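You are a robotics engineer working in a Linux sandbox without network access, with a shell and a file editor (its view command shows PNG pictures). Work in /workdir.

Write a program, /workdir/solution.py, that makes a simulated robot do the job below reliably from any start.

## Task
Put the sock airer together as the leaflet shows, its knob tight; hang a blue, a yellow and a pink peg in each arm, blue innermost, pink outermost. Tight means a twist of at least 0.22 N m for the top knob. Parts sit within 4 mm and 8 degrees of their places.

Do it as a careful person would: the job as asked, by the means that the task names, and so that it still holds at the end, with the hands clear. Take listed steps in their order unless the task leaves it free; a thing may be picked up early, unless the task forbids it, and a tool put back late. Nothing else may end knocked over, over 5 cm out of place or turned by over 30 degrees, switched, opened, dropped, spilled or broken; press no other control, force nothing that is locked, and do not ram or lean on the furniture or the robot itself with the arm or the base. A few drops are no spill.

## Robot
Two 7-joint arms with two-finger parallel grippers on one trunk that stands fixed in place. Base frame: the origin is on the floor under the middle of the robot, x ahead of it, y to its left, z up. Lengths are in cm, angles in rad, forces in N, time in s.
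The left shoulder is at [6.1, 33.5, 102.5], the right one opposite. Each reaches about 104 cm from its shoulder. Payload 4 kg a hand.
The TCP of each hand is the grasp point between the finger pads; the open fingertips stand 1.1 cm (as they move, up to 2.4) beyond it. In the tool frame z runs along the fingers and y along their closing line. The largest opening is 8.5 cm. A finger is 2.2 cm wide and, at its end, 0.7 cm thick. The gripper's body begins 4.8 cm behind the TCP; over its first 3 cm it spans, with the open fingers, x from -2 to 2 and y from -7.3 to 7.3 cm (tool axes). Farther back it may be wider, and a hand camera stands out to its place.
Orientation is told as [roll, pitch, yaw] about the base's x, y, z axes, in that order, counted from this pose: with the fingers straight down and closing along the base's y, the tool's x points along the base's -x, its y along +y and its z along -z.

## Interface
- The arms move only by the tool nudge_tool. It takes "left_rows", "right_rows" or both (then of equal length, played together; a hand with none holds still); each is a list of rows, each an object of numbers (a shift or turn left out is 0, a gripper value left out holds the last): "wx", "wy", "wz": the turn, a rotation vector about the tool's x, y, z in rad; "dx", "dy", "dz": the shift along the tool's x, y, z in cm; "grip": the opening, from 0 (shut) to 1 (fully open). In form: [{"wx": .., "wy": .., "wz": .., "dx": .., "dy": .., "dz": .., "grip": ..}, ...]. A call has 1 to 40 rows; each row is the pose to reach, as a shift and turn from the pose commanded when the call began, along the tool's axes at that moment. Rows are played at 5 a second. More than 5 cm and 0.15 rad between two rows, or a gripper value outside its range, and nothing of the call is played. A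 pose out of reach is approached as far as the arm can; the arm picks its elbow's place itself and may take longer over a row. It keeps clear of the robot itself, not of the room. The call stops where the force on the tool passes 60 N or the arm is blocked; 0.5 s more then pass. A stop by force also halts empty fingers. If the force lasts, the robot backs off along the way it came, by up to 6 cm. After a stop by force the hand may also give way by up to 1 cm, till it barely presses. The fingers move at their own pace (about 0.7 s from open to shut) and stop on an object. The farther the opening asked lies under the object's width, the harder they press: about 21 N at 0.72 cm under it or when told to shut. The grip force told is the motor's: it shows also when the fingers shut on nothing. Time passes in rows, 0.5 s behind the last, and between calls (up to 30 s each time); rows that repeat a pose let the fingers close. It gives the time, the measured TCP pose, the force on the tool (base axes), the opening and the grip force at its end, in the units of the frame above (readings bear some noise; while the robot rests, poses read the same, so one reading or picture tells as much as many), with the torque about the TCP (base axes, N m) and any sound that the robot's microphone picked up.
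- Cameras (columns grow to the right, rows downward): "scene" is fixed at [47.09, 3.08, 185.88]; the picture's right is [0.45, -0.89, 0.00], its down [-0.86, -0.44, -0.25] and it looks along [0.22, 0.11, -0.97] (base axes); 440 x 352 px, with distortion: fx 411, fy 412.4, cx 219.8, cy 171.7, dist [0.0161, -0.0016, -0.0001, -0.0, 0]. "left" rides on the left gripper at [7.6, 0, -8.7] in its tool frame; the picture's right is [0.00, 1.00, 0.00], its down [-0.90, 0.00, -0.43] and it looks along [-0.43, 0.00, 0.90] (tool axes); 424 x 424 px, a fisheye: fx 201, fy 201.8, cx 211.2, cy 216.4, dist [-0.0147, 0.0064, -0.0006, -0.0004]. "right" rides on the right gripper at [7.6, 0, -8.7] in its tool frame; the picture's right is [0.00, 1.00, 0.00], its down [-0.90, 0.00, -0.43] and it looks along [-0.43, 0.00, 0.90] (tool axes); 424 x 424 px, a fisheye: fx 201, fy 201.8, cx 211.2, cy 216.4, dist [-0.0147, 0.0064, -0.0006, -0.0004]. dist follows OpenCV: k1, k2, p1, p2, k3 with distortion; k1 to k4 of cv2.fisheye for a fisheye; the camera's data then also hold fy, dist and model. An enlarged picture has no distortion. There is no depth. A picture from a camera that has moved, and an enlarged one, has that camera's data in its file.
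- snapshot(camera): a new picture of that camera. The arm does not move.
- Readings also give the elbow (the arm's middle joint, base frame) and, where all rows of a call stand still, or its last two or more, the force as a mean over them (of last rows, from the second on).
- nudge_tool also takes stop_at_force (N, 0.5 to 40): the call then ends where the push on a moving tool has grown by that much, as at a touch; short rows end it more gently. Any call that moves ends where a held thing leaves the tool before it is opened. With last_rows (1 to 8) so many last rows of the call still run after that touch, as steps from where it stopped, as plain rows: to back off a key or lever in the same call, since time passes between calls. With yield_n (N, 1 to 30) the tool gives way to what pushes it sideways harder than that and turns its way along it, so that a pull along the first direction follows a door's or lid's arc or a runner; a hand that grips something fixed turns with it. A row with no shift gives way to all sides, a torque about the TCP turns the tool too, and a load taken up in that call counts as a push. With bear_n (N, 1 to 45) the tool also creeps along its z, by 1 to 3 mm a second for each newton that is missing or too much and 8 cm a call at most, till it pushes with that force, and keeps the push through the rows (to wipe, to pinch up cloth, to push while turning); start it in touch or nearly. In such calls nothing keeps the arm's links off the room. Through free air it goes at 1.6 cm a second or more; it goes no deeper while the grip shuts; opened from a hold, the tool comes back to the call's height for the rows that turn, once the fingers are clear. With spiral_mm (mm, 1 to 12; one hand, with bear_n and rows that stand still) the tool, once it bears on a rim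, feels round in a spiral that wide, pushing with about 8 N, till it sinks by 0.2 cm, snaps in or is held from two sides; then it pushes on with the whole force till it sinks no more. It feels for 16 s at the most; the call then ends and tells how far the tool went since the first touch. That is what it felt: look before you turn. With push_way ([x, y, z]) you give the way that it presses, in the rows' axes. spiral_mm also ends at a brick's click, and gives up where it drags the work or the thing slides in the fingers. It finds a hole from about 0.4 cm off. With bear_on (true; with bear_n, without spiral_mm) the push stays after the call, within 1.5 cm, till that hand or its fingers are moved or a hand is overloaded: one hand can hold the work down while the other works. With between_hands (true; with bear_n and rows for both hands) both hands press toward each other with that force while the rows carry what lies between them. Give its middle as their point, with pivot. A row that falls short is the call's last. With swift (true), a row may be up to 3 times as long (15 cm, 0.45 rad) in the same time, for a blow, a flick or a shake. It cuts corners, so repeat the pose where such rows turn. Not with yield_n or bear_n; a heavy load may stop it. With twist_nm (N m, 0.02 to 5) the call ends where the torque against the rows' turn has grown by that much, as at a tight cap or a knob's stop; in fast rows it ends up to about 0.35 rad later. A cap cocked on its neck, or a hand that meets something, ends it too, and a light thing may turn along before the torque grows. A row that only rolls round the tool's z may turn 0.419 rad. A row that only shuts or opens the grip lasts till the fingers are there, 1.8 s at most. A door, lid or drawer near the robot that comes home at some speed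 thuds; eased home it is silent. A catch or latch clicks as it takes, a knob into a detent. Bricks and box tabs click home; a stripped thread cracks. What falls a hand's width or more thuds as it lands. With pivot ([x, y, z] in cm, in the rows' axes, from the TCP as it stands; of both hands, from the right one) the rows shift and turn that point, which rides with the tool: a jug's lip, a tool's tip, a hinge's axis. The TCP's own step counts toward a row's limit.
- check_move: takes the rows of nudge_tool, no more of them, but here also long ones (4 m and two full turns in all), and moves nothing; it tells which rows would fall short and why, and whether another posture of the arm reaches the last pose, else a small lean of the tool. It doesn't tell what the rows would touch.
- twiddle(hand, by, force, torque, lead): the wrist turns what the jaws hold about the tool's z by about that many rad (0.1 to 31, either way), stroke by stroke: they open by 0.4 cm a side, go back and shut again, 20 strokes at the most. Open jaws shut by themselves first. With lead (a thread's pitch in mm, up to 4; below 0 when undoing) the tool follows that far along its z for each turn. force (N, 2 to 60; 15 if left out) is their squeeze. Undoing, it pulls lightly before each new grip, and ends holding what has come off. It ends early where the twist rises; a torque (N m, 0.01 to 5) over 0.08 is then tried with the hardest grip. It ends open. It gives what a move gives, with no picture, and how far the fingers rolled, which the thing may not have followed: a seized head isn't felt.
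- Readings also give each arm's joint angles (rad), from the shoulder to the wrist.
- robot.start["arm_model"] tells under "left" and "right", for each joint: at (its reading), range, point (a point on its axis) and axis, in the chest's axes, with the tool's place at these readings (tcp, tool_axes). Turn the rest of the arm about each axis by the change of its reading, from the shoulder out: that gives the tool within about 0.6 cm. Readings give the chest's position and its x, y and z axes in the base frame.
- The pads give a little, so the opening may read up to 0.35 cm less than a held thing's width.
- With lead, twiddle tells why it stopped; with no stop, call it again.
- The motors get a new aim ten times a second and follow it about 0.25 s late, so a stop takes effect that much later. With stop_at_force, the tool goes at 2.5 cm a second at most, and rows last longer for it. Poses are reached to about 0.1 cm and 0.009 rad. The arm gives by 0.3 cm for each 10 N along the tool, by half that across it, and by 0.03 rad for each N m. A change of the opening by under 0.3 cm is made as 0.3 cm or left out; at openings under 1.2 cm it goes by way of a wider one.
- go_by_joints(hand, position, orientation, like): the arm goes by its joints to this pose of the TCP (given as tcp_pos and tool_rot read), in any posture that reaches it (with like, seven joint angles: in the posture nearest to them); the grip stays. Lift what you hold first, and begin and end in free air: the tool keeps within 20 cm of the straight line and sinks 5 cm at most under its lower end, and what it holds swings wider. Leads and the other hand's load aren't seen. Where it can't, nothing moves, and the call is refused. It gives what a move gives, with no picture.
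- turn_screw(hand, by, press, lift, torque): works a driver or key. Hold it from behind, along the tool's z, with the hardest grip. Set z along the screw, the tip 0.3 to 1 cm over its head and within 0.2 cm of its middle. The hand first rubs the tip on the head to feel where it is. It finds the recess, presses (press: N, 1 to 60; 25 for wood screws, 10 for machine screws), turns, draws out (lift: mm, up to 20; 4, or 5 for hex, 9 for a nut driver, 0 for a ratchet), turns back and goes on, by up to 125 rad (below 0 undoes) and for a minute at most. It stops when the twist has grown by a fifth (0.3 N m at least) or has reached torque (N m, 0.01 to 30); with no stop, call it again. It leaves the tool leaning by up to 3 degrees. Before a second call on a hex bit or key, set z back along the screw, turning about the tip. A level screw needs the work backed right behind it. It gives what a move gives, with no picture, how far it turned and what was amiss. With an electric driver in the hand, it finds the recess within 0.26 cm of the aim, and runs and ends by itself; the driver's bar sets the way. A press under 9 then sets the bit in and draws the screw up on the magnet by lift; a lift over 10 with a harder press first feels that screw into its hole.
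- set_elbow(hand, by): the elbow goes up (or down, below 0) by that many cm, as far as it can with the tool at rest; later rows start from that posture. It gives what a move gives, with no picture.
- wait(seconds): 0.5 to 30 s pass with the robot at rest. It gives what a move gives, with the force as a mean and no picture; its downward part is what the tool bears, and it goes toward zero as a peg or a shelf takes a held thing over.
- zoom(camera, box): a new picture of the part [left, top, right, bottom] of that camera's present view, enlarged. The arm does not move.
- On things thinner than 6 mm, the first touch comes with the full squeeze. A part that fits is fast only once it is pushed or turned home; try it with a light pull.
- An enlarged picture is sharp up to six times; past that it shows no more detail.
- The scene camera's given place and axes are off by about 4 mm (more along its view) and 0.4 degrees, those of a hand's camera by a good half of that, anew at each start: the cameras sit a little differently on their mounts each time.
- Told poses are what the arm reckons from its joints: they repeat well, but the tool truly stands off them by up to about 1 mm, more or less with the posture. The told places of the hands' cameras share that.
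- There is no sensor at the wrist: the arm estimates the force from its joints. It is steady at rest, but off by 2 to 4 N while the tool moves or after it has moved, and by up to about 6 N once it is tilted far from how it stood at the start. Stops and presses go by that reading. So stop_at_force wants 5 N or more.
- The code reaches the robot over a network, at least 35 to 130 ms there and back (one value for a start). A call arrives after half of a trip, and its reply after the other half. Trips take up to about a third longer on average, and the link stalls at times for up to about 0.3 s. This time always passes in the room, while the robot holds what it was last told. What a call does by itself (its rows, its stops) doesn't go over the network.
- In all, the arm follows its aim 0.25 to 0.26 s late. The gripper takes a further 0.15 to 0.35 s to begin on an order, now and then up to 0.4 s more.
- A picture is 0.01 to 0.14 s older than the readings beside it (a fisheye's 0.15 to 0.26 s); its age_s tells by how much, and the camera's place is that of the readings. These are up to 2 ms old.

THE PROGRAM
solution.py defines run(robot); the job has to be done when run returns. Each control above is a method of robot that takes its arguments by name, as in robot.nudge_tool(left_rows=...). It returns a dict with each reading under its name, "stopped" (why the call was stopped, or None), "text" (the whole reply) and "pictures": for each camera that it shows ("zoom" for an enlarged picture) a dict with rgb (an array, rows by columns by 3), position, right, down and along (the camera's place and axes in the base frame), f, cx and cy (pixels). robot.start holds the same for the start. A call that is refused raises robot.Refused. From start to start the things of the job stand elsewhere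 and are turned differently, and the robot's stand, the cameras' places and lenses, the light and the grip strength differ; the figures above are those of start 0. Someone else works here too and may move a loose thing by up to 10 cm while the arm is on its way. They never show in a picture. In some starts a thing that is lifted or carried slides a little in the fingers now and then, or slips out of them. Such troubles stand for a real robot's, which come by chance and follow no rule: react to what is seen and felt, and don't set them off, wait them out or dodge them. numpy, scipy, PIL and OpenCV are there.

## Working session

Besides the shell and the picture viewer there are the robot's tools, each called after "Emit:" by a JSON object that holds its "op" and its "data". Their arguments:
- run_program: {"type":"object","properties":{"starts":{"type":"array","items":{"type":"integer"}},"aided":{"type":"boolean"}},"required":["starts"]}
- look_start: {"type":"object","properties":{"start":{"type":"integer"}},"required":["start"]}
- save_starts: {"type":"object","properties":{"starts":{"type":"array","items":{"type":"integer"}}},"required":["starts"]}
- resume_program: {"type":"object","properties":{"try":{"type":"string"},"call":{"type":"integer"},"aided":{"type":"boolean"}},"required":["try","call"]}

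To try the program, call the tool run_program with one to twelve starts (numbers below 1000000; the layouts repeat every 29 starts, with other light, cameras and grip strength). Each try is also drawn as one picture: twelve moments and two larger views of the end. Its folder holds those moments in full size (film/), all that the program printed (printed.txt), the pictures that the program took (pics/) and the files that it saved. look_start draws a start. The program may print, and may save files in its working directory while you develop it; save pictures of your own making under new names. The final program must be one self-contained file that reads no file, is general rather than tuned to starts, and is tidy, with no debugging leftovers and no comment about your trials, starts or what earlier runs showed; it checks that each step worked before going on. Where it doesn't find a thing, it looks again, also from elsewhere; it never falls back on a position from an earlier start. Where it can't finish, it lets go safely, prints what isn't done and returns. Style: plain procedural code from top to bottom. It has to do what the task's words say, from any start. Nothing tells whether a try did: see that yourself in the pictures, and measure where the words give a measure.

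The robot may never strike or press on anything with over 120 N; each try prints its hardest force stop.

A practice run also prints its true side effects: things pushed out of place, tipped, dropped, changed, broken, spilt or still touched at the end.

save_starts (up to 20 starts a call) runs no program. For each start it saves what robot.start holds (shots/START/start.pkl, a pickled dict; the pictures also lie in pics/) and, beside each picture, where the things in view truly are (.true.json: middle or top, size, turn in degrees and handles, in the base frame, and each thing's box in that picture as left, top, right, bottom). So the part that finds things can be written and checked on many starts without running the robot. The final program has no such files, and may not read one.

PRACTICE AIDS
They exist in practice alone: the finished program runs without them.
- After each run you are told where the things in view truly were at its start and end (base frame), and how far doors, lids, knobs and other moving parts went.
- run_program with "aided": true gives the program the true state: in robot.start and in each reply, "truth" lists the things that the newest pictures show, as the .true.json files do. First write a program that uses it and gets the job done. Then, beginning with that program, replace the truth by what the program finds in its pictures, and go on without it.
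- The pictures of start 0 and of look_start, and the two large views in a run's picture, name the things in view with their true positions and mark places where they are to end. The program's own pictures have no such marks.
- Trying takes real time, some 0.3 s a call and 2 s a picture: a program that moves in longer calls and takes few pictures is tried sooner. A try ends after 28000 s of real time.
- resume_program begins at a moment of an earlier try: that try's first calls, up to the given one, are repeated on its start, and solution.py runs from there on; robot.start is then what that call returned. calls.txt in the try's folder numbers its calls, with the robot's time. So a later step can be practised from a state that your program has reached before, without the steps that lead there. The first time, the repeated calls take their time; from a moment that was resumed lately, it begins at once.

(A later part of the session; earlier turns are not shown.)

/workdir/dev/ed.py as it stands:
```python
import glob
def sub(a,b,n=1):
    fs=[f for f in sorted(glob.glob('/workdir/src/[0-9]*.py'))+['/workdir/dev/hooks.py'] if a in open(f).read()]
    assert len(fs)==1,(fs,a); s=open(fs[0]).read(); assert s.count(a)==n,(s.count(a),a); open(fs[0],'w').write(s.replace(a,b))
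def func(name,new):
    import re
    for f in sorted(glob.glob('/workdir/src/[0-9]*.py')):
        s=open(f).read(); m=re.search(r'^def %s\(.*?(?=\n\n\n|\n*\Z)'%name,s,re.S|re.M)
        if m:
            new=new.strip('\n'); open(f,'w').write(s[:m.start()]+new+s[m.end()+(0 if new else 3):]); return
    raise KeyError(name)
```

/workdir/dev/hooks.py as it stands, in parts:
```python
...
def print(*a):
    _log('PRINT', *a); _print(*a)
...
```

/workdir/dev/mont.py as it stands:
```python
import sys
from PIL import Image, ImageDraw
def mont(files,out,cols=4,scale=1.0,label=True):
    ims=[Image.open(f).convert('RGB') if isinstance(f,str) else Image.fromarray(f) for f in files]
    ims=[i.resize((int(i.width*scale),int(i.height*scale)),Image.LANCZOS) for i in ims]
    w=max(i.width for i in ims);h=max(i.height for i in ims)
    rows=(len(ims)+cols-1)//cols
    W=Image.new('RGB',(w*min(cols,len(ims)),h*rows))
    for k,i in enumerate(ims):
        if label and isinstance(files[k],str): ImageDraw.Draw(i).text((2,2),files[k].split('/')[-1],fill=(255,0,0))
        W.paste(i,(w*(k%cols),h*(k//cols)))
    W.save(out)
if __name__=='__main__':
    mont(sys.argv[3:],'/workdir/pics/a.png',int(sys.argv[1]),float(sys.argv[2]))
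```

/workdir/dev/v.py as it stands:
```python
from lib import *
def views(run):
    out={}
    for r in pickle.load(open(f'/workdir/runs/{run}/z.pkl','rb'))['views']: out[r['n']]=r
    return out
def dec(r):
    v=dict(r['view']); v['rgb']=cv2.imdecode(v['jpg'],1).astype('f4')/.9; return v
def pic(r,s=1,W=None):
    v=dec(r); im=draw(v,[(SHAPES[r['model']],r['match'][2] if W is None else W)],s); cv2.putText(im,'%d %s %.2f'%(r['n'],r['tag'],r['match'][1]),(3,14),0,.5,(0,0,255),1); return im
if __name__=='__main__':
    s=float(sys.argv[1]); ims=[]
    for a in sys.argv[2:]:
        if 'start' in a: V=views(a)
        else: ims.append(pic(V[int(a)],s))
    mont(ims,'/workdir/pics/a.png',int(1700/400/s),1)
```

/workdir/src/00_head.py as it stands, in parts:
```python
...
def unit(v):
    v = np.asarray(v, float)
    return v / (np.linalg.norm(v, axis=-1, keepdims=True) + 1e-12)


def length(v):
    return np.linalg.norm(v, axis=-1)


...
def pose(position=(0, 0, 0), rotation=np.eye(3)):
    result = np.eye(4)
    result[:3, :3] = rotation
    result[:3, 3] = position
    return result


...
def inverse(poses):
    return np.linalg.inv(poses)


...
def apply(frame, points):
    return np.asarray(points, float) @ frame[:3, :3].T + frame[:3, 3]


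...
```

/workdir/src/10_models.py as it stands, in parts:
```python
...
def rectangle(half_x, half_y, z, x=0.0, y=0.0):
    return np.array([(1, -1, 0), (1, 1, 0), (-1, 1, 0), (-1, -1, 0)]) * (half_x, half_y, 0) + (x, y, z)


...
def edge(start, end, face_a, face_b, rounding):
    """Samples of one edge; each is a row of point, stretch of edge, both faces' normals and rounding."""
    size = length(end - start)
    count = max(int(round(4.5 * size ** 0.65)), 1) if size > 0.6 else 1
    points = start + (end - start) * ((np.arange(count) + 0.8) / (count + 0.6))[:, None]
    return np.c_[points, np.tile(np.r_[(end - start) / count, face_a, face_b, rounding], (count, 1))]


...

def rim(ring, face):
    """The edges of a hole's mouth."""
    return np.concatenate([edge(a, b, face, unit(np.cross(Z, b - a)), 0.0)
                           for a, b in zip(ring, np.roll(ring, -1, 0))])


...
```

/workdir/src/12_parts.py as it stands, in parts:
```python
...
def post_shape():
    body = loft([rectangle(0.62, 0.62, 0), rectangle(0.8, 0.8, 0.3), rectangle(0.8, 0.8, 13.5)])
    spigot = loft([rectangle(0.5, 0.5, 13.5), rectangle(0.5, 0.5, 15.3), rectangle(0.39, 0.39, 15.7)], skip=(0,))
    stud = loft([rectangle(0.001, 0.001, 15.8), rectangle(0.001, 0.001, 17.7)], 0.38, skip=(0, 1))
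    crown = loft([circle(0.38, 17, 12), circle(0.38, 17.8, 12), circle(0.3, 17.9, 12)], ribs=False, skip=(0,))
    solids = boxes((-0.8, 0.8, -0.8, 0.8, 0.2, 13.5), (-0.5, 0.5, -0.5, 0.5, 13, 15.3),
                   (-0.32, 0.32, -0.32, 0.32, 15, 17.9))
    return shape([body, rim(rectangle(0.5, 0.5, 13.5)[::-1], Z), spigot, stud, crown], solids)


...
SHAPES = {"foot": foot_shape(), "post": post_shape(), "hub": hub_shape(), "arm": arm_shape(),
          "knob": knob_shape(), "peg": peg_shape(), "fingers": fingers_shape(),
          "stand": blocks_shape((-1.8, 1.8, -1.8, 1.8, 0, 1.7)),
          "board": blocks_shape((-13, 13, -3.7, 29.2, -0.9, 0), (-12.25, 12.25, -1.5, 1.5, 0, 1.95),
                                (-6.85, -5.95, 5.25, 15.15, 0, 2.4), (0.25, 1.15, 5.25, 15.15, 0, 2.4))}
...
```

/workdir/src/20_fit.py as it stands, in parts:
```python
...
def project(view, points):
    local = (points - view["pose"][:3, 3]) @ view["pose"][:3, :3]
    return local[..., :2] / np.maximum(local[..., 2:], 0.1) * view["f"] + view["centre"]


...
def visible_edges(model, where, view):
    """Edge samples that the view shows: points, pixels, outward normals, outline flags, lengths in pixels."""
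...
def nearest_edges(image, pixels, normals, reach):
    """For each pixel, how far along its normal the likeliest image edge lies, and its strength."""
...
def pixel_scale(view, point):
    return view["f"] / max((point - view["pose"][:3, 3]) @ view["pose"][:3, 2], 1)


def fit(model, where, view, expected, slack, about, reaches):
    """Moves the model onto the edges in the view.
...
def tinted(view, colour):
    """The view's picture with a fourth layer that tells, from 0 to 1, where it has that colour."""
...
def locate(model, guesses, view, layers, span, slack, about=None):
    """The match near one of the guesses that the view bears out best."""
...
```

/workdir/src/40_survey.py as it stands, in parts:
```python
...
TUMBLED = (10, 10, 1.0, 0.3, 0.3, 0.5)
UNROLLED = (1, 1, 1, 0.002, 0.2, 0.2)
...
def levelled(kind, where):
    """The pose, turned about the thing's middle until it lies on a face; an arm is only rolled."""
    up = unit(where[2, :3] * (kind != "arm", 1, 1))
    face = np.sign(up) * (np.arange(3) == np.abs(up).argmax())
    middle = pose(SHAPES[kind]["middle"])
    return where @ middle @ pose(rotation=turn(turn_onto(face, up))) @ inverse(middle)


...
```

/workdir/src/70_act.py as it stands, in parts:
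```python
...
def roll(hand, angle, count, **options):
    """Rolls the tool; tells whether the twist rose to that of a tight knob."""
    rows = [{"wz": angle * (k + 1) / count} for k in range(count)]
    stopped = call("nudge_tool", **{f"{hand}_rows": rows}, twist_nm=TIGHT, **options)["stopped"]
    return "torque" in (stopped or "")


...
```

```bash
cd /workdir && rm -rf runs/018* runs/*/pics && du -sh runs && cat dev/lib.py && ls dev && python - <<'E'
import sys; sys.path.insert(0,'dev')
from ed import *
func('rim','''
def rim(ring, face):
    """The edges of a hole's mouth."""
    return np.concatenate([edge(a, b, face, face, 0.0) for a, b in zip(ring, np.roll(ring, -1, 0))])
''')
sub("rim(rectangle(0.5, 0.5, 13.5)[::-1], Z)","rim(rectangle(0.5, 0.5, 13.5), Z)")
E
cat > dev/t1.py <<'E'
from v import *
for run in sys.argv[1:]:
    V=views(run)
    for n,r in V.items():
        if r['kind']=='arm' and r['tag']=='loose':
            v=dec(r); L=tinted(v,'mint'); g=r['match'][2]
            free=locate(SHAPES['arm'],[g],v,L,1.5,TUMBLED)
            flat=locate(SHAPES['arm'],[levelled('arm',free.pose)],v,L,.2,UNROLLED,free.pose)
            ro=lambda W: np.degrees(np.arctan2(W[2,1],W[2,2])); pi=lambda W: np.degrees(np.arcsin(W[2,0]))
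            u=min([u for u in r['truth'] if 'arm' in u['name']],key=lambda u:length(u['centre']-g[:3,3]))
            print(run[-2:],n,'was %.1f | free roll %.1f pitch %.1f e%.1f q%.2f | flat pitch %.1f e%.1f q%.2f | true %s'%(ro(g),ro(free.pose),pi(free.pose),free.evidence,free.share,pi(flat.pose),flat.evidence,flat.share,u['tilt']))
E
cd dev; export OMP_NUM_THREADS=1 OPENBLAS_NUM_THREADS=1; python t1.py 019_start5 019_start2 > /tmp/a & python t1.py 019_start1 019_start7 >/tmp/b; wait; cat /tmp/a /tmp/b
```

```text
1.1G	runs
import glob,pickle,sys,time,json
import numpy as np
np.set_printoptions(precision=3,suppress=True,linewidth=170)
for _f in sorted(glob.glob('/workdir/src/[0-9]*.py')):
    exec(compile(open(_f).read(),_f,'exec'))
sys.path.insert(0,'/workdir/dev')
from mont import mont
def zp(n): return pickle.load(open(glob.glob(f'/workdir/runs/{n}*')[0]+'/z.pkl','rb'))
def asview(p):
    return dict(rgb=cv2.GaussianBlur(p['rgb'].astype('f4'),(0,0),0.8),raw=p['rgb'],pose=pose(p['position'],Rotation.from_matrix(np.array([p['right'],p['down'],p['along']]).T).as_matrix()),f=p['f'],centre=np.array([p['cx'],p['cy']]),blockers=np.zeros((0,15)))
def draw(view,items,s=2,gamma=0.8):
    im=cv2.resize((255*(np.clip(view.get('raw',view['rgb']),0,255)/255.)**gamma).astype('u1'),None,fx=s,fy=s,interpolation=cv2.INTER_CUBIC)
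    for k,(model,T) in enumerate(items):
        _,px,n,o,_=visible_edges(model,T,view)
        for u,oo in zip(px,o): cv2.circle(im,tuple(np.round(((u+.5)*s-.5)*16).astype(int)),int(9*s),[(255,0,0),(0,0,255),(0,255,255)][k%3],-1,cv2.LINE_AA,4)
    return im
def tpose(t): return pose(t['centre'],turn(Z*t['yaw']*DEG))
def zs(name):
    z=pickle.load(open(f'/workdir/runs/{name}/z.pkl','rb'))
    for v in z.values(): v['rgb']=v['rgb'].astype('f4')
    return z
def u8(v): return np.clip(v['rgb'],0,255).astype('u1')
def wire(im,view,solids,s=1,col=(0,255,255),off=(0,0)):
    for c in corners(solids):
        p=((project(view,c)-off+.5)*s-.5)
        for i in range(8):
            for b in (1,2,4):
                if not i&b: cv2.line(im,tuple(np.round(p[i]*16).astype(int)),tuple(np.round(p[i|b]*16).astype(int)),col,1,cv2.LINE_AA,4)
    return im
def sub(view,c,r):
    u=project(view,np.array(c,float)); k=length(project(view,c+view['pose'][:3,0])-u); lo=np.maximum(u-r*k,0).astype(int); hi=(u+r*k).astype(int)
    return {**view,'rgb':view['rgb'][lo[1]:hi[1],lo[0]:hi[0]],'centre':view['centre']-lo}
build.py
c1.py
c2.py
cal.py
cal2.py
col.py
dimlib.py
dims.py
dims2.py
dims3.py
ed.py
hooks.py
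kin_test.py
lg
lib.py
meas.py
mont.py
pl.py
sv.py
tab.py
v.py
x1.py
x2.py
x3.py
x4.py
x5.py
x6.py
x7.py
x8.py
x9.py
x_base.py
zshow.py
t5 25 was 0.0 | free roll 1.4 pitch 3.0 e24.3 q0.88 | flat pitch 3.3 e23.4 q0.86 | true 3
t5 26 was 0.0 | free roll 1.0 pitch 3.2 e21.8 q0.85 | flat pitch 3.1 e21.8 q0.86 | true 3
t5 27 was -0.0 | free roll 0.4 pitch 3.0 e14.7 q0.63 | flat pitch 3.0 e14.2 q0.61 | true 3
t5 34 was 0.0 | free roll -0.0 pitch -4.6 e27.0 q0.90 | flat pitch -4.6 e27.1 q0.91 | true 5
t5 35 was -0.0 | free roll 0.0 pitch -4.5 e27.2 q0.92 | flat pitch -4.5 e27.2 q0.92 | true 5
t5 36 was 0.0 | free roll 0.1 pitch -4.8 e27.7 q0.90 | flat pitch -4.8 e27.7 q0.90 | true 5
t5 43 was -0.0 | free roll -0.9 pitch 3.5 e24.1 q0.87 | flat pitch 3.6 e23.6 q0.86 | true 4
t5 44 was 0.0 | free roll -0.3 pitch 3.9 e25.2 q0.90 | flat pitch 3.9 e25.2 q0.90 | true 4
t5 45 was -0.0 | free roll -0.7 pitch 3.6 e23.9 q0.87 | flat pitch 3.6 e23.9 q0.87 | true 4
t5 46 was -0.0 | free roll 1.9 pitch 3.2 e16.5 q0.63 | flat pitch 3.4 e16.4 q0.63 | true 4
t5 52 was 0.0 | free roll 6.1 pitch -12.5 e24.2 q0.90 | flat pitch -13.0 e23.7 q0.89 | true 13
t5 53 was 0.0 | free roll -1.9 pitch -12.1 e23.9 q0.90 | flat pitch -13.1 e23.1 q0.88 | true 13
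t5 54 was -0.0 | free roll 4.5 pitch -12.4 e23.8 q0.89 | flat pitch -13.1 e23.1 q0.87 | true 13
t5 55 was 0.0 | free roll -1.4 pitch -14.4 e15.6 q0.78 | flat pitch -14.5 e14.6 q0.75 | true 13
t2 25 was -0.0 | free roll -0.3 pitch -8.4 e28.3 q0.93 | flat pitch -8.4 e28.3 q0.93 | true 9
t2 26 was 0.0 | free roll -0.4 pitch -8.6 e28.7 q0.92 | flat pitch -8.5 e28.7 q0.92 | true 9
t2 34 was -0.0 | free roll -1.7 pitch 4.6 e21.7 q0.83 | flat pitch 4.6 e23.1 q0.87 | true 6
t2 35 was -0.0 | free roll -5.7 pitch 3.8 e24.7 q0.90 | flat pitch 3.2 e22.9 q0.85 | true 6
t2 36 was -0.0 | free roll -2.5 pitch 3.6 e22.7 q0.82 | flat pitch 3.9 e21.6 q0.81 | true 6
t2 37 was -0.0 | free roll -4.4 pitch 3.0 e16.6 q0.75 | flat pitch 3.0 e15.2 q0.72 | true 6
t2 51 was 0.0 | free roll 0.2 pitch 0.4 e24.9 q0.90 | flat pitch 0.4 e24.8 q0.90 | true 0
t2 52 was 0.0 | free roll 0.7 pitch -0.9 e14.4 q0.77 | flat pitch -1.1 e14.1 q0.76 | true 0
t2 58 was 0.0 | free roll 3.9 pitch -3.7 e27.3 q0.93 | flat pitch -3.8 e27.2 q0.92 | true 5
t2 59 was 0.0 | free roll -2.9 pitch -3.8 e16.3 q0.89 | flat pitch -3.0 e13.6 q0.79 | true 5
t1 24 was 0.0 | free roll -0.3 pitch 0.4 e28.3 q0.94 | flat pitch 0.4 e28.2 q0.94 | true 0
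t1 25 was -0.0 | free roll 0.4 pitch -0.0 e27.8 q0.91 | flat pitch -0.0 e27.8 q0.91 | true 0
t1 31 was 0.0 | free roll 0.6 pitch 0.7 e24.9 q0.88 | flat pitch 0.7 e24.9 q0.88 | true 0
t1 32 was -0.0 | free roll 0.6 pitch -0.2 e17.3 q0.80 | flat pitch 0.1 e18.7 q0.80 | true 0
t1 38 was 0.0 | free roll 5.0 pitch 0.1 e23.4 q0.88 | flat pitch 0.0 e23.1 q0.87 | true 0
t1 39 was 0.0 | free roll 0.8 pitch -1.1 e13.9 q0.74 | flat pitch -1.1 e13.7 q0.73 | true 0
t1 51 was 0.0 | free roll 0.6 pitch 0.5 e27.8 q0.93 | flat pitch 0.5 e27.7 q0.93 | true 0
t1 52 was 0.0 | free roll 1.8 pitch 0.4 e26.7 q0.93 | flat pitch 0.4 e26.1 q0.91 | true 0
t1 53 was 0.0 | free roll 5.1 pitch 0.5 e27.9 q0.93 | flat pitch 0.6 e27.8 q0.93 | true 0
t1 54 was 0.0 | free roll 0.4 pitch 0.1 e28.0 q0.91 | flat pitch 0.1 e28.0 q0.91 | true 0
t7 24 was -0.0 | free roll 1.2 pitch -8.9 e26.4 q0.76 | flat pitch -8.9 e25.3 q0.74 | true 9
t7 25 was 0.0 | free roll -0.5 pitch -8.8 e22.5 q0.82 | flat pitch -8.7 e22.5 q0.82 | true 9
t7 26 was 0.0 | free roll -1.1 pitch -9.2 e16.6 q0.75 | flat pitch -9.3 e16.8 q0.76 | true 9
t7 32 was 0.0 | free roll 2.5 pitch 2.3 e26.1 q0.92 | flat pitch 2.1 e25.9 q0.92 | true 3
t7 33 was 0.0 | free roll 2.3 pitch 2.2 e25.3 q0.88 | flat pitch 2.2 e25.2 q0.87 | true 3
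t7 39 was -0.0 | free roll 4.4 pitch -3.7 e27.0 q0.92 | flat pitch -3.8 e26.8 q0.91 | true 5
t7 40 was -0.0 | free roll 2.2 pitch -4.0 e16.4 q0.86 | flat pitch -4.6 e15.6 q0.83 | true 5
t7 47 was 0.0 | free roll 2.1 pitch -4.1 e27.8 q0.93 | flat pitch -4.2 e27.4 q0.92 | true 5
t7 48 was 0.0 | free roll -0.2 pitch -4.3 e26.5 q0.88 | flat pitch -4.3 e26.5 q0.88 | true 5
```

```bash
cd /workdir && cat > dev/t2.py <<'E'
from v import *
ims=[]
for run in sys.argv[2:]:
    V=views(run)
    for n,r in V.items():
        if r['kind']=='arm' and r['tag']=='load':
            v=dec(r); L=tinted(v,'any'); g=r['guesses'][len(r['guesses'])//2]; span,slack,pads=r['args']
            m=locate(SHAPES['arm'],[g],v,L,.7,(0.15, 0.03, 0.15, 0.08, 0.08, 0.012),pads)
            ro=lambda W: np.degrees(np.arctan2(W[2,1],W[2,2])); pi=lambda W: np.degrees(np.arcsin(W[2,0]))
            u=min([u for u in r['truth'] if 'arm' in u['name']],key=lambda u:length(u['centre']-g[:3,3]))
            eye=apply(inverse(g),v['pose'][:3,3])
            d=(apply(m.pose,(0,0,-1))-u['centre'])@m.pose[:3,:3]
            print(run[-2:],n,'eye',eye.round(1),'roll %.1f pitch %.1f tilt %.1f e%.1f q%.2f | true %s'%(ro(m.pose),pi(m.pose),np.degrees(np.arccos(m.pose[2,2])),m.evidence,m.share,u['tilt']),d.round(2))
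            if eye[0]<-7: ims.append(pic(r,1,m.pose))
if ims: mont(ims[:8],'/workdir/pics/%s.png'%sys.argv[1],4,1)
E
cd dev; export OMP_NUM_THREADS=1 OPENBLAS_NUM_THREADS=1; python t2.py a 019_start5 019_start2 > /tmp/a & python t2.py b 019_start1 019_start7 >/tmp/b; wait; cat /tmp/a /tmp/b
```

```text
t5 28 eye [ 8.4 -0.   5.2] roll -0.6 pitch 2.9 tilt 3.0 e16.9 q0.69 | true 3 [ 0.03 -0.06 -0.07]
t5 30 eye [ 8.5 -0.1  5.2] roll -0.1 pitch -0.6 tilt 0.6 e18.0 q0.71 | true 0 [-0.11 -0.01 -0.08]
t5 31 eye [ 8.4 -0.1  5.3] roll -0.1 pitch -0.1 tilt 0.1 e18.7 q0.74 | true 0 [-0.06 -0.06 -0.04]
t5 37 eye [ 3.8  0.1 10.4] roll 2.8 pitch -5.0 tilt 5.7 e23.7 q0.81 | true 5 [ 0.01  0.03 -0.03]
t5 39 eye [ 3.8  0.  10.4] roll -2.7 pitch 0.1 tilt 2.7 e21.4 q0.78 | true 4 [-0.02  0.07 -0.  ]
t5 40 eye [ 3.7  0.  10.4] roll -2.1 pitch 0.9 tilt 2.3 e20.5 q0.75 | true 5 [ 0.02  0.05 -0.01]
t5 47 eye [8.  0.1 5.5] roll -0.2 pitch 3.7 tilt 3.7 e20.7 q0.76 | true 4 [ 0.04 -0.01  0.03]
t5 49 eye [8.  0.  5.6] roll 0.3 pitch -0.6 tilt 0.7 e17.3 q0.69 | true 0 [-0.08 -0.   -0.03]
t5 56 eye [-10.    0.   12.3] roll 2.8 pitch -14.4 tilt 14.7 e9.5 q0.60 | true 13 [-0.08  0.09 -0.01]
t5 58 eye [-10.1   0.   12.4] roll -2.4 pitch -0.5 tilt 2.5 e9.6 q0.59 | true 6 [-0.07  0.04 -0.05]
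t5 59 eye [-10.2   0.   12.3] roll -1.6 pitch -0.1 tilt 1.6 e11.9 q0.67 | true 5 [-0.01  0.06  0.02]
t5 60 eye [-10.3   0.   12.3] roll -1.0 pitch 1.1 tilt 1.5 e10.9 q0.63 | true 6 [-0.07  0.08 -0.04]
t2 27 eye [ 0.8 -0.1 12.5] roll -2.7 pitch -8.5 tilt 8.9 e26.1 q0.87 | true 9 [ 0.06 -0.07  0.03]
t2 29 eye [ 0.9 -0.1 12.4] roll 0.2 pitch 0.0 tilt 0.2 e22.8 q0.80 | true 4 [ 0.01 -0.03  0.08]
t2 30 eye [ 0.9 -0.1 12.4] roll -0.7 pitch -2.3 tilt 2.3 e22.4 q0.80 | true 5 [-0.04  0.01  0.04]
t2 31 eye [ 0.4 -0.1 12.6] roll -0.1 pitch -0.5 tilt 0.5 e22.2 q0.80 | true 3 [-0.03 -0.04  0.06]
t2 38 eye [-11.4   0.1  11. ] roll -1.8 pitch 3.4 tilt 3.9 e13.9 q0.68 | true 6 [ 0.1  -0.01 -0.02]
t2 40 eye [-11.3   0.1  11.1] roll -1.8 pitch -0.0 tilt 1.8 e14.9 q0.70 | true 4 [ 0.14  0.06 -0.05]
t2 41 eye [-11.3   0.1  11.1] roll -1.6 pitch -0.1 tilt 1.6 e15.7 q0.72 | true 4 [ 0.19  0.05 -0.1 ]
t2 42 eye [-11.3   0.1  11.1] roll -2.9 pitch -0.1 tilt 2.9 e15.8 q0.72 | true 5 [0.13 0.01 0.01]
t2 44 eye [-11.3   0.   11.1] roll -2.3 pitch -0.3 tilt 2.3 e15.7 q0.72 | true 4 [ 0.1   0.03 -0.02]
t2 45 eye [-11.3   0.   11.1] roll -2.1 pitch 0.2 tilt 2.1 e16.0 q0.72 | true 4 [ 0.11  0.05 -0.07]
t2 46 eye [-11.3   0.   11.1] roll -2.2 pitch 0.1 tilt 2.2 e16.1 q0.73 | true 4 [ 0.14  0.03 -0.04]
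t2 48 eye [-11.3   0.   11.1] roll -1.6 pitch 0.0 tilt 1.6 e15.2 q0.71 | true 4 [ 0.19  0.03 -0.07]
t2 53 eye [-10.   0.  13.] roll 2.2 pitch -1.4 tilt 2.6 e12.4 q0.70 | true 0 [-0.04  0.05  0.05]
t2 55 eye [-10.2   0.   13. ] roll -2.3 pitch -0.8 tilt 2.4 e11.5 q0.67 | true 4 [ 0.08  0.03 -0.09]
t2 60 eye [-4.9  0.  14.1] roll 4.4 pitch -3.7 tilt 5.8 e13.9 q0.80 | true 5 [ 0.11  0.06 -0.22]
t2 62 eye [-4.8  0.  14.2] roll -0.1 pitch 0.4 tilt 0.4 e14.0 q0.81 | true 4 [ 0.02  0.11 -0.09]
t2 63 eye [-4.7  0.  14.2] roll -1.3 pitch -1.6 tilt 2.0 e11.3 q0.72 | true 8 [0.11 0.06 0.09]
t2 64 eye [-4.7  0.  14.2] roll 0.1 pitch -3.4 tilt 3.4 e11.4 q0.70 | true 11 [0.03 0.1  0.02]
t1 26 eye [ 0.9 -0.2 12.6] roll -1.6 pitch 0.2 tilt 1.6 e25.6 q0.85 | true 0 [ 0.02 -0.04 -0.06]
t1 28 eye [ 0.9 -0.2 12.6] roll 0.3 pitch 0.6 tilt 0.6 e22.7 q0.80 | true 3 [-0.02 -0.1  -0.08]
t1 33 eye [-11.5   0.2  11. ] roll 0.7 pitch 0.4 tilt 0.8 e15.3 q0.70 | true 0 [ 0.04  0.06 -0.04]
t1 35 eye [-11.5   0.2  11.1] roll 1.3 pitch -0.1 tilt 1.3 e15.4 q0.71 | true 1 [ 0.09  0.05 -0.05]
t1 40 eye [-9.9 -0.  12.5] roll 5.3 pitch -1.2 tilt 5.4 e12.8 q0.69 | true 0 [-0.08  0.07 -0.01]
t1 42 eye [-10.   -0.   12.5] roll -0.8 pitch 0.1 tilt 0.8 e12.0 q0.67 | true 5 [0.01 0.14 0.02]
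t1 43 eye [-10.1  -0.   12.5] roll 1.9 pitch 1.0 tilt 2.2 e11.2 q0.66 | true 5 [-0.02  0.04 -0.06]
t1 44 eye [-9.9 -0.  12.6] roll 0.7 pitch 0.6 tilt 0.9 e11.9 q0.67 | true 4 [ 0.01  0.08 -0.01]
t1 46 eye [-9.9 -0.  12.6] roll -1.6 pitch 0.2 tilt 1.6 e12.7 q0.69 | true 4 [ 0.02  0.1  -0.01]
t1 47 eye [-9.9 -0.  12.6] roll -0.4 pitch 1.0 tilt 1.1 e12.3 q0.68 | true 4 [-0.07  0.08 -0.  ]
t1 48 eye [-9.9 -0.  12.6] roll -1.8 pitch 0.4 tilt 1.9 e11.5 q0.65 | true 4 [-0.    0.03 -0.08]
t1 55 eye [-0.5 -0.2 12.9] roll 4.2 pitch 0.2 tilt 4.3 e25.9 q0.86 | true 0 [-0.07  0.09 -0.09]
t1 57 eye [-0.5 -0.1 12.9] roll 0.1 pitch -0.4 tilt 0.4 e22.2 q0.80 | true 5 [ 0.04  0.16 -0.04]
t1 58 eye [-0.6 -0.1 13. ] roll -0.0 pitch 0.3 tilt 0.3 e22.0 q0.79 | true 5 [ 0.02  0.15 -0.12]
t1 59 eye [-0.7 -0.1 13. ] roll -0.0 pitch -0.1 tilt 0.1 e22.5 q0.80 | true 5 [-0.01  0.17 -0.12]
t1 61 eye [-0.7 -0.1 13. ] roll 0.1 pitch 0.8 tilt 0.8 e22.6 q0.81 | true 5 [ 0.02  0.18 -0.06]
t1 62 eye [-0.6 -0.1 13. ] roll -0.2 pitch -0.1 tilt 0.2 e21.7 q0.79 | true 5 [ 0.02  0.13 -0.07]
t1 63 eye [-0.4 -0.1 13. ] roll 0.2 pitch 0.6 tilt 0.6 e21.9 q0.79 | true 5 [-0.02  0.13 -0.05]
t1 65 eye [-0.3 -0.1 13. ] roll -0.3 pitch 0.1 tilt 0.3 e20.7 q0.76 | true 5 [-0.03  0.06 -0.05]
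t1 66 eye [-0.3 -0.1 13. ] roll -0.3 pitch 0.3 tilt 0.4 e22.7 q0.80 | true 5 [-0.03  0.17 -0.06]
t1 69 eye [-0.3 -0.1 13. ] roll 0.0 pitch 0.7 tilt 0.7 e22.3 q0.79 | true 4 [-0.01  0.1  -0.04]
t1 70 eye [-0.3 -0.1 13. ] roll 0.0 pitch 0.1 tilt 0.1 e23.1 q0.81 | true 4 [ 0.    0.18 -0.02]
t1 71 eye [-0.3 -0.1 13. ] roll 0.3 pitch 0.3 tilt 0.4 e22.6 q0.80 | true 4 [-0.08  0.12 -0.08]
t1 73 eye [-0.3 -0.1 13. ] roll -0.3 pitch 0.8 tilt 0.9 e22.1 q0.79 | true 4 [-0.02  0.05 -0.04]
t1 74 eye [-0.3 -0.2 13. ] roll -0.0 pitch 0.6 tilt 0.6 e22.7 q0.80 | true 4 [-0.08  0.12 -0.08]
t1 75 eye [-0.3 -0.2 13. ] roll -0.2 pitch 0.6 tilt 0.7 e22.2 q0.79 | true 4 [-0.01  0.15 -0.09]
t1 77 eye [-0.3 -0.2 13. ] roll -0.6 pitch 0.4 tilt 0.7 e22.6 q0.80 | true 4 [-0.02  0.1  -0.1 ]
t1 78 eye [-0.3 -0.2 13. ] roll -0.3 pitch 0.3 tilt 0.5 e22.2 q0.79 | true 4 [-0.06  0.05 -0.04]
t1 81 eye [-0.3 -0.2 13. ] roll -0.7 pitch 0.6 tilt 0.9 e20.8 q0.76 | true 4 [ 0.02  0.1  -0.05]
t1 82 eye [-0.3 -0.2 13. ] roll 0.4 pitch 0.8 tilt 0.9 e22.5 q0.79 | true 3 [-0.06  0.16 -0.08]
t1 83 eye [-0.4 -0.2 13. ] roll 0.3 pitch 0.6 tilt 0.7 e21.9 q0.78 | true 3 [-0.04  0.1  -0.04]
t1 85 eye [-0.4 -0.2 13. ] roll -0.2 pitch 0.6 tilt 0.6 e21.8 q0.78 | true 3 [ 0.04  0.08 -0.01]
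t7 27 eye [-11.3  -0.   10.2] roll -0.8 pitch -9.0 tilt 9.1 e14.9 q0.69 | true 9 [0.04 0.05 0.01]
t7 29 eye [-11.2  -0.   10.3] roll -0.7 pitch 0.3 tilt 0.7 e15.3 q0.70 | true 0 [ 0.09 -0.03  0.  ]
t7 34 eye [ 6.4 -0.   7.7] roll 2.3 pitch 1.9 tilt 3.0 e19.5 q0.75 | true 3 [ 0.02  0.04 -0.02]
t7 36 eye [ 6.3 -0.   7.7] roll -0.3 pitch -0.0 tilt 0.3 e19.7 q0.76 | true 0 [-0.03  0.07 -0.02]
t7 41 eye [-5.   0.  13.1] roll -5.8 pitch -4.9 tilt 7.6 e11.5 q0.69 | true 5 [ 0.   -0.05 -0.03]
t7 43 eye [-5.2  0.  13.1] roll 0.1 pitch -0.7 tilt 0.7 e10.8 q0.66 | true 5 [ 0.01 -0.15 -0.13]
t7 44 eye [-5.4  0.  13.2] roll 2.3 pitch -0.3 tilt 2.4 e12.1 q0.71 | true 6 [ 0.07 -0.05 -0.08]
t7 49 eye [-0.5  0.  12.7] roll 2.0 pitch -4.0 tilt 4.4 e25.1 q0.84 | true 5 [0.03 0.12 0.09]
t7 51 eye [-0.4 -0.  12.6] roll -0.6 pitch 0.4 tilt 0.7 e22.2 q0.80 | true 3 [0.02 0.04 0.05]
```

View /workdir/pics/a.png

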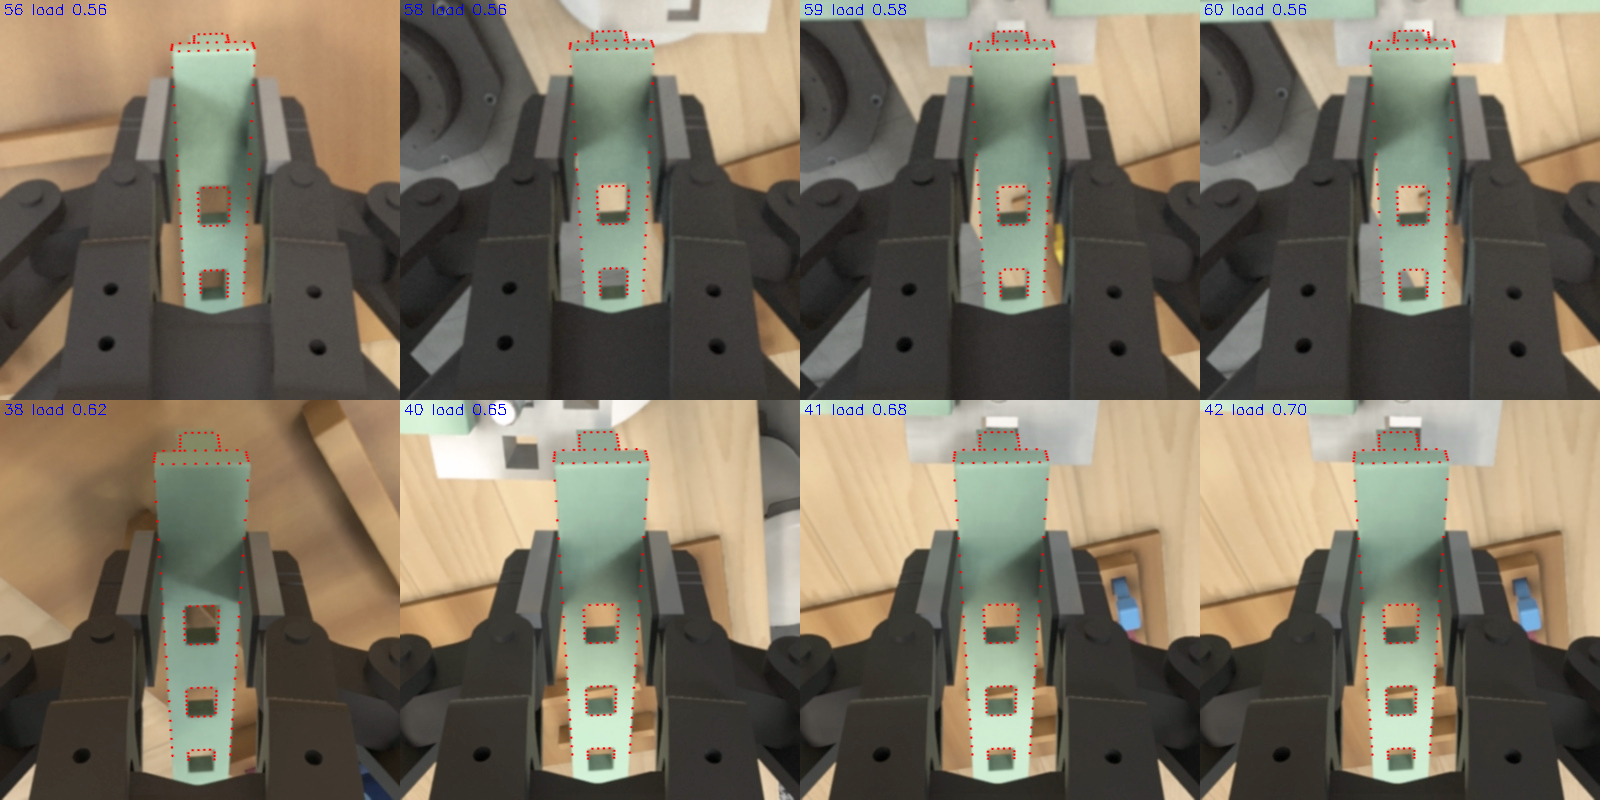

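```bash
cd /workdir/dev && cat > t3.py <<'E'
from v import *
ims=[]
for run,n in (('019_start2',42),('019_start5',59),('019_start1',43)):
    r=views(run)[n]
    v=dec(r); L=tinted(v,'any'); g=r['guesses'][len(r['guesses'])//2]; span,slack,pads=r['args']
    m=locate(SHAPES['arm'],[g],v,L,.7,(0.15, 0.03, 0.15, 0.08, 0.08, 0.012),pads)
    u=min([u for u in r['truth'] if 'arm' in u['name']],key=lambda u:length(u['centre']-g[:3,3])); print(u, m.pose)
    im=pic(r,4,m.pose); ims.append(im[:1000,520:1080])
mont(ims,'/workdir/pics/a.png',3,1)
E
python t3.py
```

```text
{'name': 'slotted arm', 'centre': [62.9, 20.0, 92.2], 'size': [13.6, 2.2, 2.8], 'yaw': 75.0, 'tilt': 5, 'foot_top_z': [90.7, 93.8]} [[ 0.255 -0.966 -0.049 62.872]
 [ 0.967  0.255  0.014 20.142]
 [-0.001 -0.051  0.999 93.206]
 [ 0.     0.     0.     1.   ]]
{'name': 'slotted arm', 'centre': [58.8, 6.2, 92.1], 'size': [13.6, 2.2, 2.8], 'yaw': -110.0, 'tilt': 5, 'foot_top_z': [90.5, 93.8]} [[-0.346  0.938  0.025 58.885]
 [-0.938 -0.345 -0.011  6.175]
 [-0.001 -0.027  1.    93.122]
 [ 0.     0.     0.     1.   ]]
{'name': 'slotted arm', 'centre': [57.9, 6.1, 92.3], 'size': [13.6, 2.2, 2.8], 'yaw': -116.0, 'tilt': 5, 'foot_top_z': [90.5, 94.0]} [[-0.433  0.901 -0.022 57.926]
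 [-0.901 -0.432  0.031  6.128]
 [ 0.018  0.033  0.999 93.242]
 [ 0.     0.     0.     1.   ]]
```

View /workdir/pics/a.png

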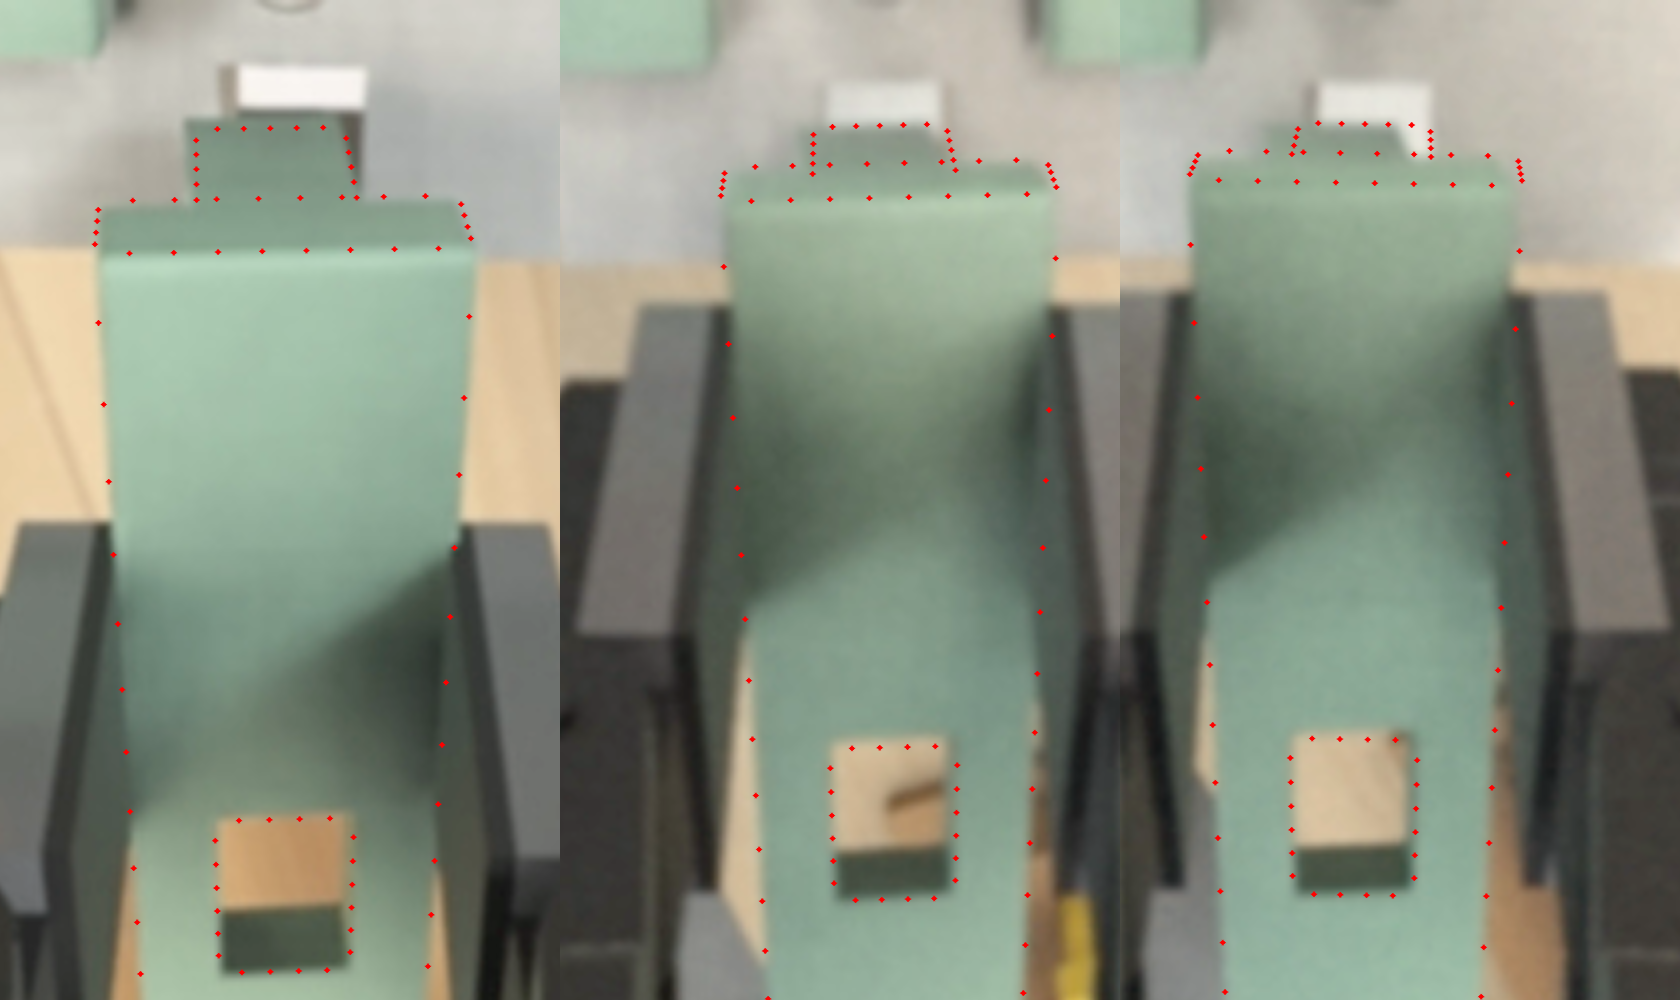

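```bash
cd /workdir/dev && cat > t4.py <<'E'
from v import *
import collections
res=collections.defaultdict(list)
for run in ('019_start1','019_start2','019_start5','019_start7'):
    for n,r in views(run).items():
        if r['model']==sys.argv[1] and r['tag'] in sys.argv[2:] and r['match'][1]>.65:
            v=dec(r); W=r['match'][2]; M=SHAPES[r['model']]
            W=fit(M,W,v,W,(.3,.3,.3,.02,.03,.03),W,(3,2.5,2))
            p,px,nr,o,l=visible_edges(M,W,v); off,st=nearest_edges(v['rgb'],px,nr,3.5)
            # direction of edge in the model
            idx=np.array([np.argmin(length(M['edges'][:,:3]-q)) for q in p]); al=np.abs(unit(M['edges'][idx,3:6])).argmax(1)
            for q,u,nn,a,of,s in zip(M['edges'][idx,:3],px,nr,al,off,st):
                if s<.5: continue
                ax=1 if a==0 else 0 if a==1 else 1
                g=((project(v,apply(W,q+.01*np.eye(3)[ax]))-project(v,apply(W,q)))@nn)*100
                if abs(g)<.6*pixel_scale(v,apply(W,q)): continue
                key=q.round(2); key[a]=np.nan; d=of/g
                if ax==1 or sys.argv[1]!='arm': d*=np.sign(key[ax]); key[ax]=abs(key[ax])
                res[str(key)+'xyz'[ax]].append(d)
for k in sorted(res):
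    if len(res[k])>12: print(k,len(res[k]),'%.3f +- %.3f'%(np.median(res[k]),np.std(res[k])))
E
export OMP_NUM_THREADS=1 OPENBLAS_NUM_THREADS=1; python t4.py arm loose; echo; python t4.py arm host; echo;  python t4.py hub loose; echo; python t4.py "hub on post" host; echo; python t4.py peg loose load
```

```text
[ 6.8  nan -0.4]x 56 -0.015 +- 0.014
[ nan  1.1 -0.4]y 260 0.001 +- 0.025
[-1.05   nan  0.4 ]x 164 -0.014 +- 0.017
[-2.55   nan  0.4 ]x 160 -0.017 +- 0.021
[-6.61   nan -2.15]x 62 -0.011 +- 0.039
[-6.61  0.51   nan]y 66 0.019 +- 0.039
[-6.8  1.1  nan]y 124 -0.008 +- 0.041
[-6.8  nan  0.4]x 232 0.004 +- 0.015
[-6.8  nan -0.4]x 132 0.018 +- 0.041
[0.95  nan 0.4 ]x 168 0.003 +- 0.017
[2.45  nan 0.4 ]x 150 -0.000 +- 0.019
[4.45  nan 0.4 ]x 136 0.001 +- 0.011
[5.95  nan 0.4 ]x 136 -0.001 +- 0.016
[6.8 1.1 nan]y 76 -0.010 +- 0.022
[6.8 nan 0.4]x 256 0.000 +- 0.014
[nan 0.5 0.4]y 1432 -0.008 +- 0.018
[nan 1.1 0.4]y 1760 0.005 +- 0.010

[ 6.8  nan -0.4]x 24 0.003 +- 0.007
[ nan  1.1 -0.4]y 258 -0.001 +- 0.041
[-1.05   nan  0.4 ]x 108 0.016 +- 0.034
[-2.55   nan  0.4 ]x 44 -0.001 +- 0.034
[0.95  nan 0.4 ]x 140 0.008 +- 0.023
[2.45  nan 0.4 ]x 136 -0.004 +- 0.021
[4.45  nan 0.4 ]x 150 -0.001 +- 0.015
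[5.95  nan 0.4 ]x 144 0.005 +- 0.016
[6.8 1.1 nan]y 44 -0.021 +- 0.031
[6.8 nan 0.4]x 291 -0.002 +- 0.012
[nan 0.5 0.4]y 994 0.009 +- 0.032
[nan 1.1 0.4]y 1913 0.001 +- 0.018

[ nan 0.51 1.1 ]y 80 -0.001 +- 0.007
[ nan 0.53 1.1 ]y 160 -0.000 +- 0.007
[ nan 1.37 1.1 ]y 80 0.001 +- 0.005
[ nan 2.43 1.1 ]y 80 -0.003 +- 0.007
[0.51  nan 1.1 ]x 80 -0.001 +- 0.008
[0.53  nan 1.1 ]x 160 -0.002 +- 0.008
[1.37  nan 1.1 ]x 80 -0.000 +- 0.005
[2.43  nan 1.1 ]x 80 -0.003 +- 0.006
[2.8 nan 1.1]x 224 0.001 +- 0.003
[nan 2.8 1.1]y 224 0.000 +- 0.004

[ 0.  0. nan]y 96 0.000 +- 0.000
[ 2.8  nan -1.1]x 222 0.003 +- 0.014
[ nan  2.8 -1.1]y 73 0.001 +- 0.027
[ nan 0.25 3.3 ]y 111 0.008 +- 0.016
[ nan 0.29 3.3 ]y 61 0.008 +- 0.021
[ nan 0.32 3.2 ]y 124 -0.001 +- 0.040
[ nan 0.37 3.2 ]y 61 -0.010 +- 0.038
[ nan 0.39 1.1 ]y 200 0.017 +- 0.036
[ nan 0.51 1.1 ]y 256 0.006 +- 0.010
[ nan 0.53 1.1 ]y 261 0.003 +- 0.016
[ nan 1.37 1.1 ]y 132 -0.003 +- 0.017
[ nan 2.43 1.1 ]y 104 0.001 +- 0.008
[-0.  0. nan]y 95 0.000 +- 0.000
[-0.8  0.8  nan]y 35 -0.002 +- 0.028
[-2.8  2.8  nan]y 104 0.001 +- 0.013
[0.25  nan 3.3 ]x 114 0.011 +- 0.017
[0.29  nan 3.3 ]x 57 0.010 +- 0.014
[0.32  nan 3.2 ]x 93 -0.005 +- 0.050
[0.37  nan 3.2 ]x 68 -0.002 +- 0.045
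[0.39  nan 1.1 ]x 192 0.012 +- 0.039
[0.51  nan 1.1 ]x 228 0.007 +- 0.013
[0.53  nan 1.1 ]x 245 0.002 +- 0.010
[0.8 0.8 nan]y 21 -0.004 +- 0.041
[1.37  nan 1.1 ]x 131 -0.005 +- 0.020
[2.43  nan 1.1 ]x 115 0.001 +- 0.008
[2.8 2.8 nan]y 64 -0.002 +- 0.018
[2.8 nan 1.1]x 483 -0.001 +- 0.013
[nan 2.8 1.1]y 510 -0.001 +- 0.012

[  nan  0.48 -0.22]y 132 -0.001 +- 0.004
[ 0.78   nan -0.22]x 44 0.001 +- 0.005
[ 0.78   nan -1.18]x 42 0.008 +- 0.014
[-0.7   0.45   nan]y 132 0.008 +- 0.016
[-0.78  0.48   nan]y 80 -0.004 +- 0.007
[0.7  0.45  nan]y 16 0.005 +- 0.022
```

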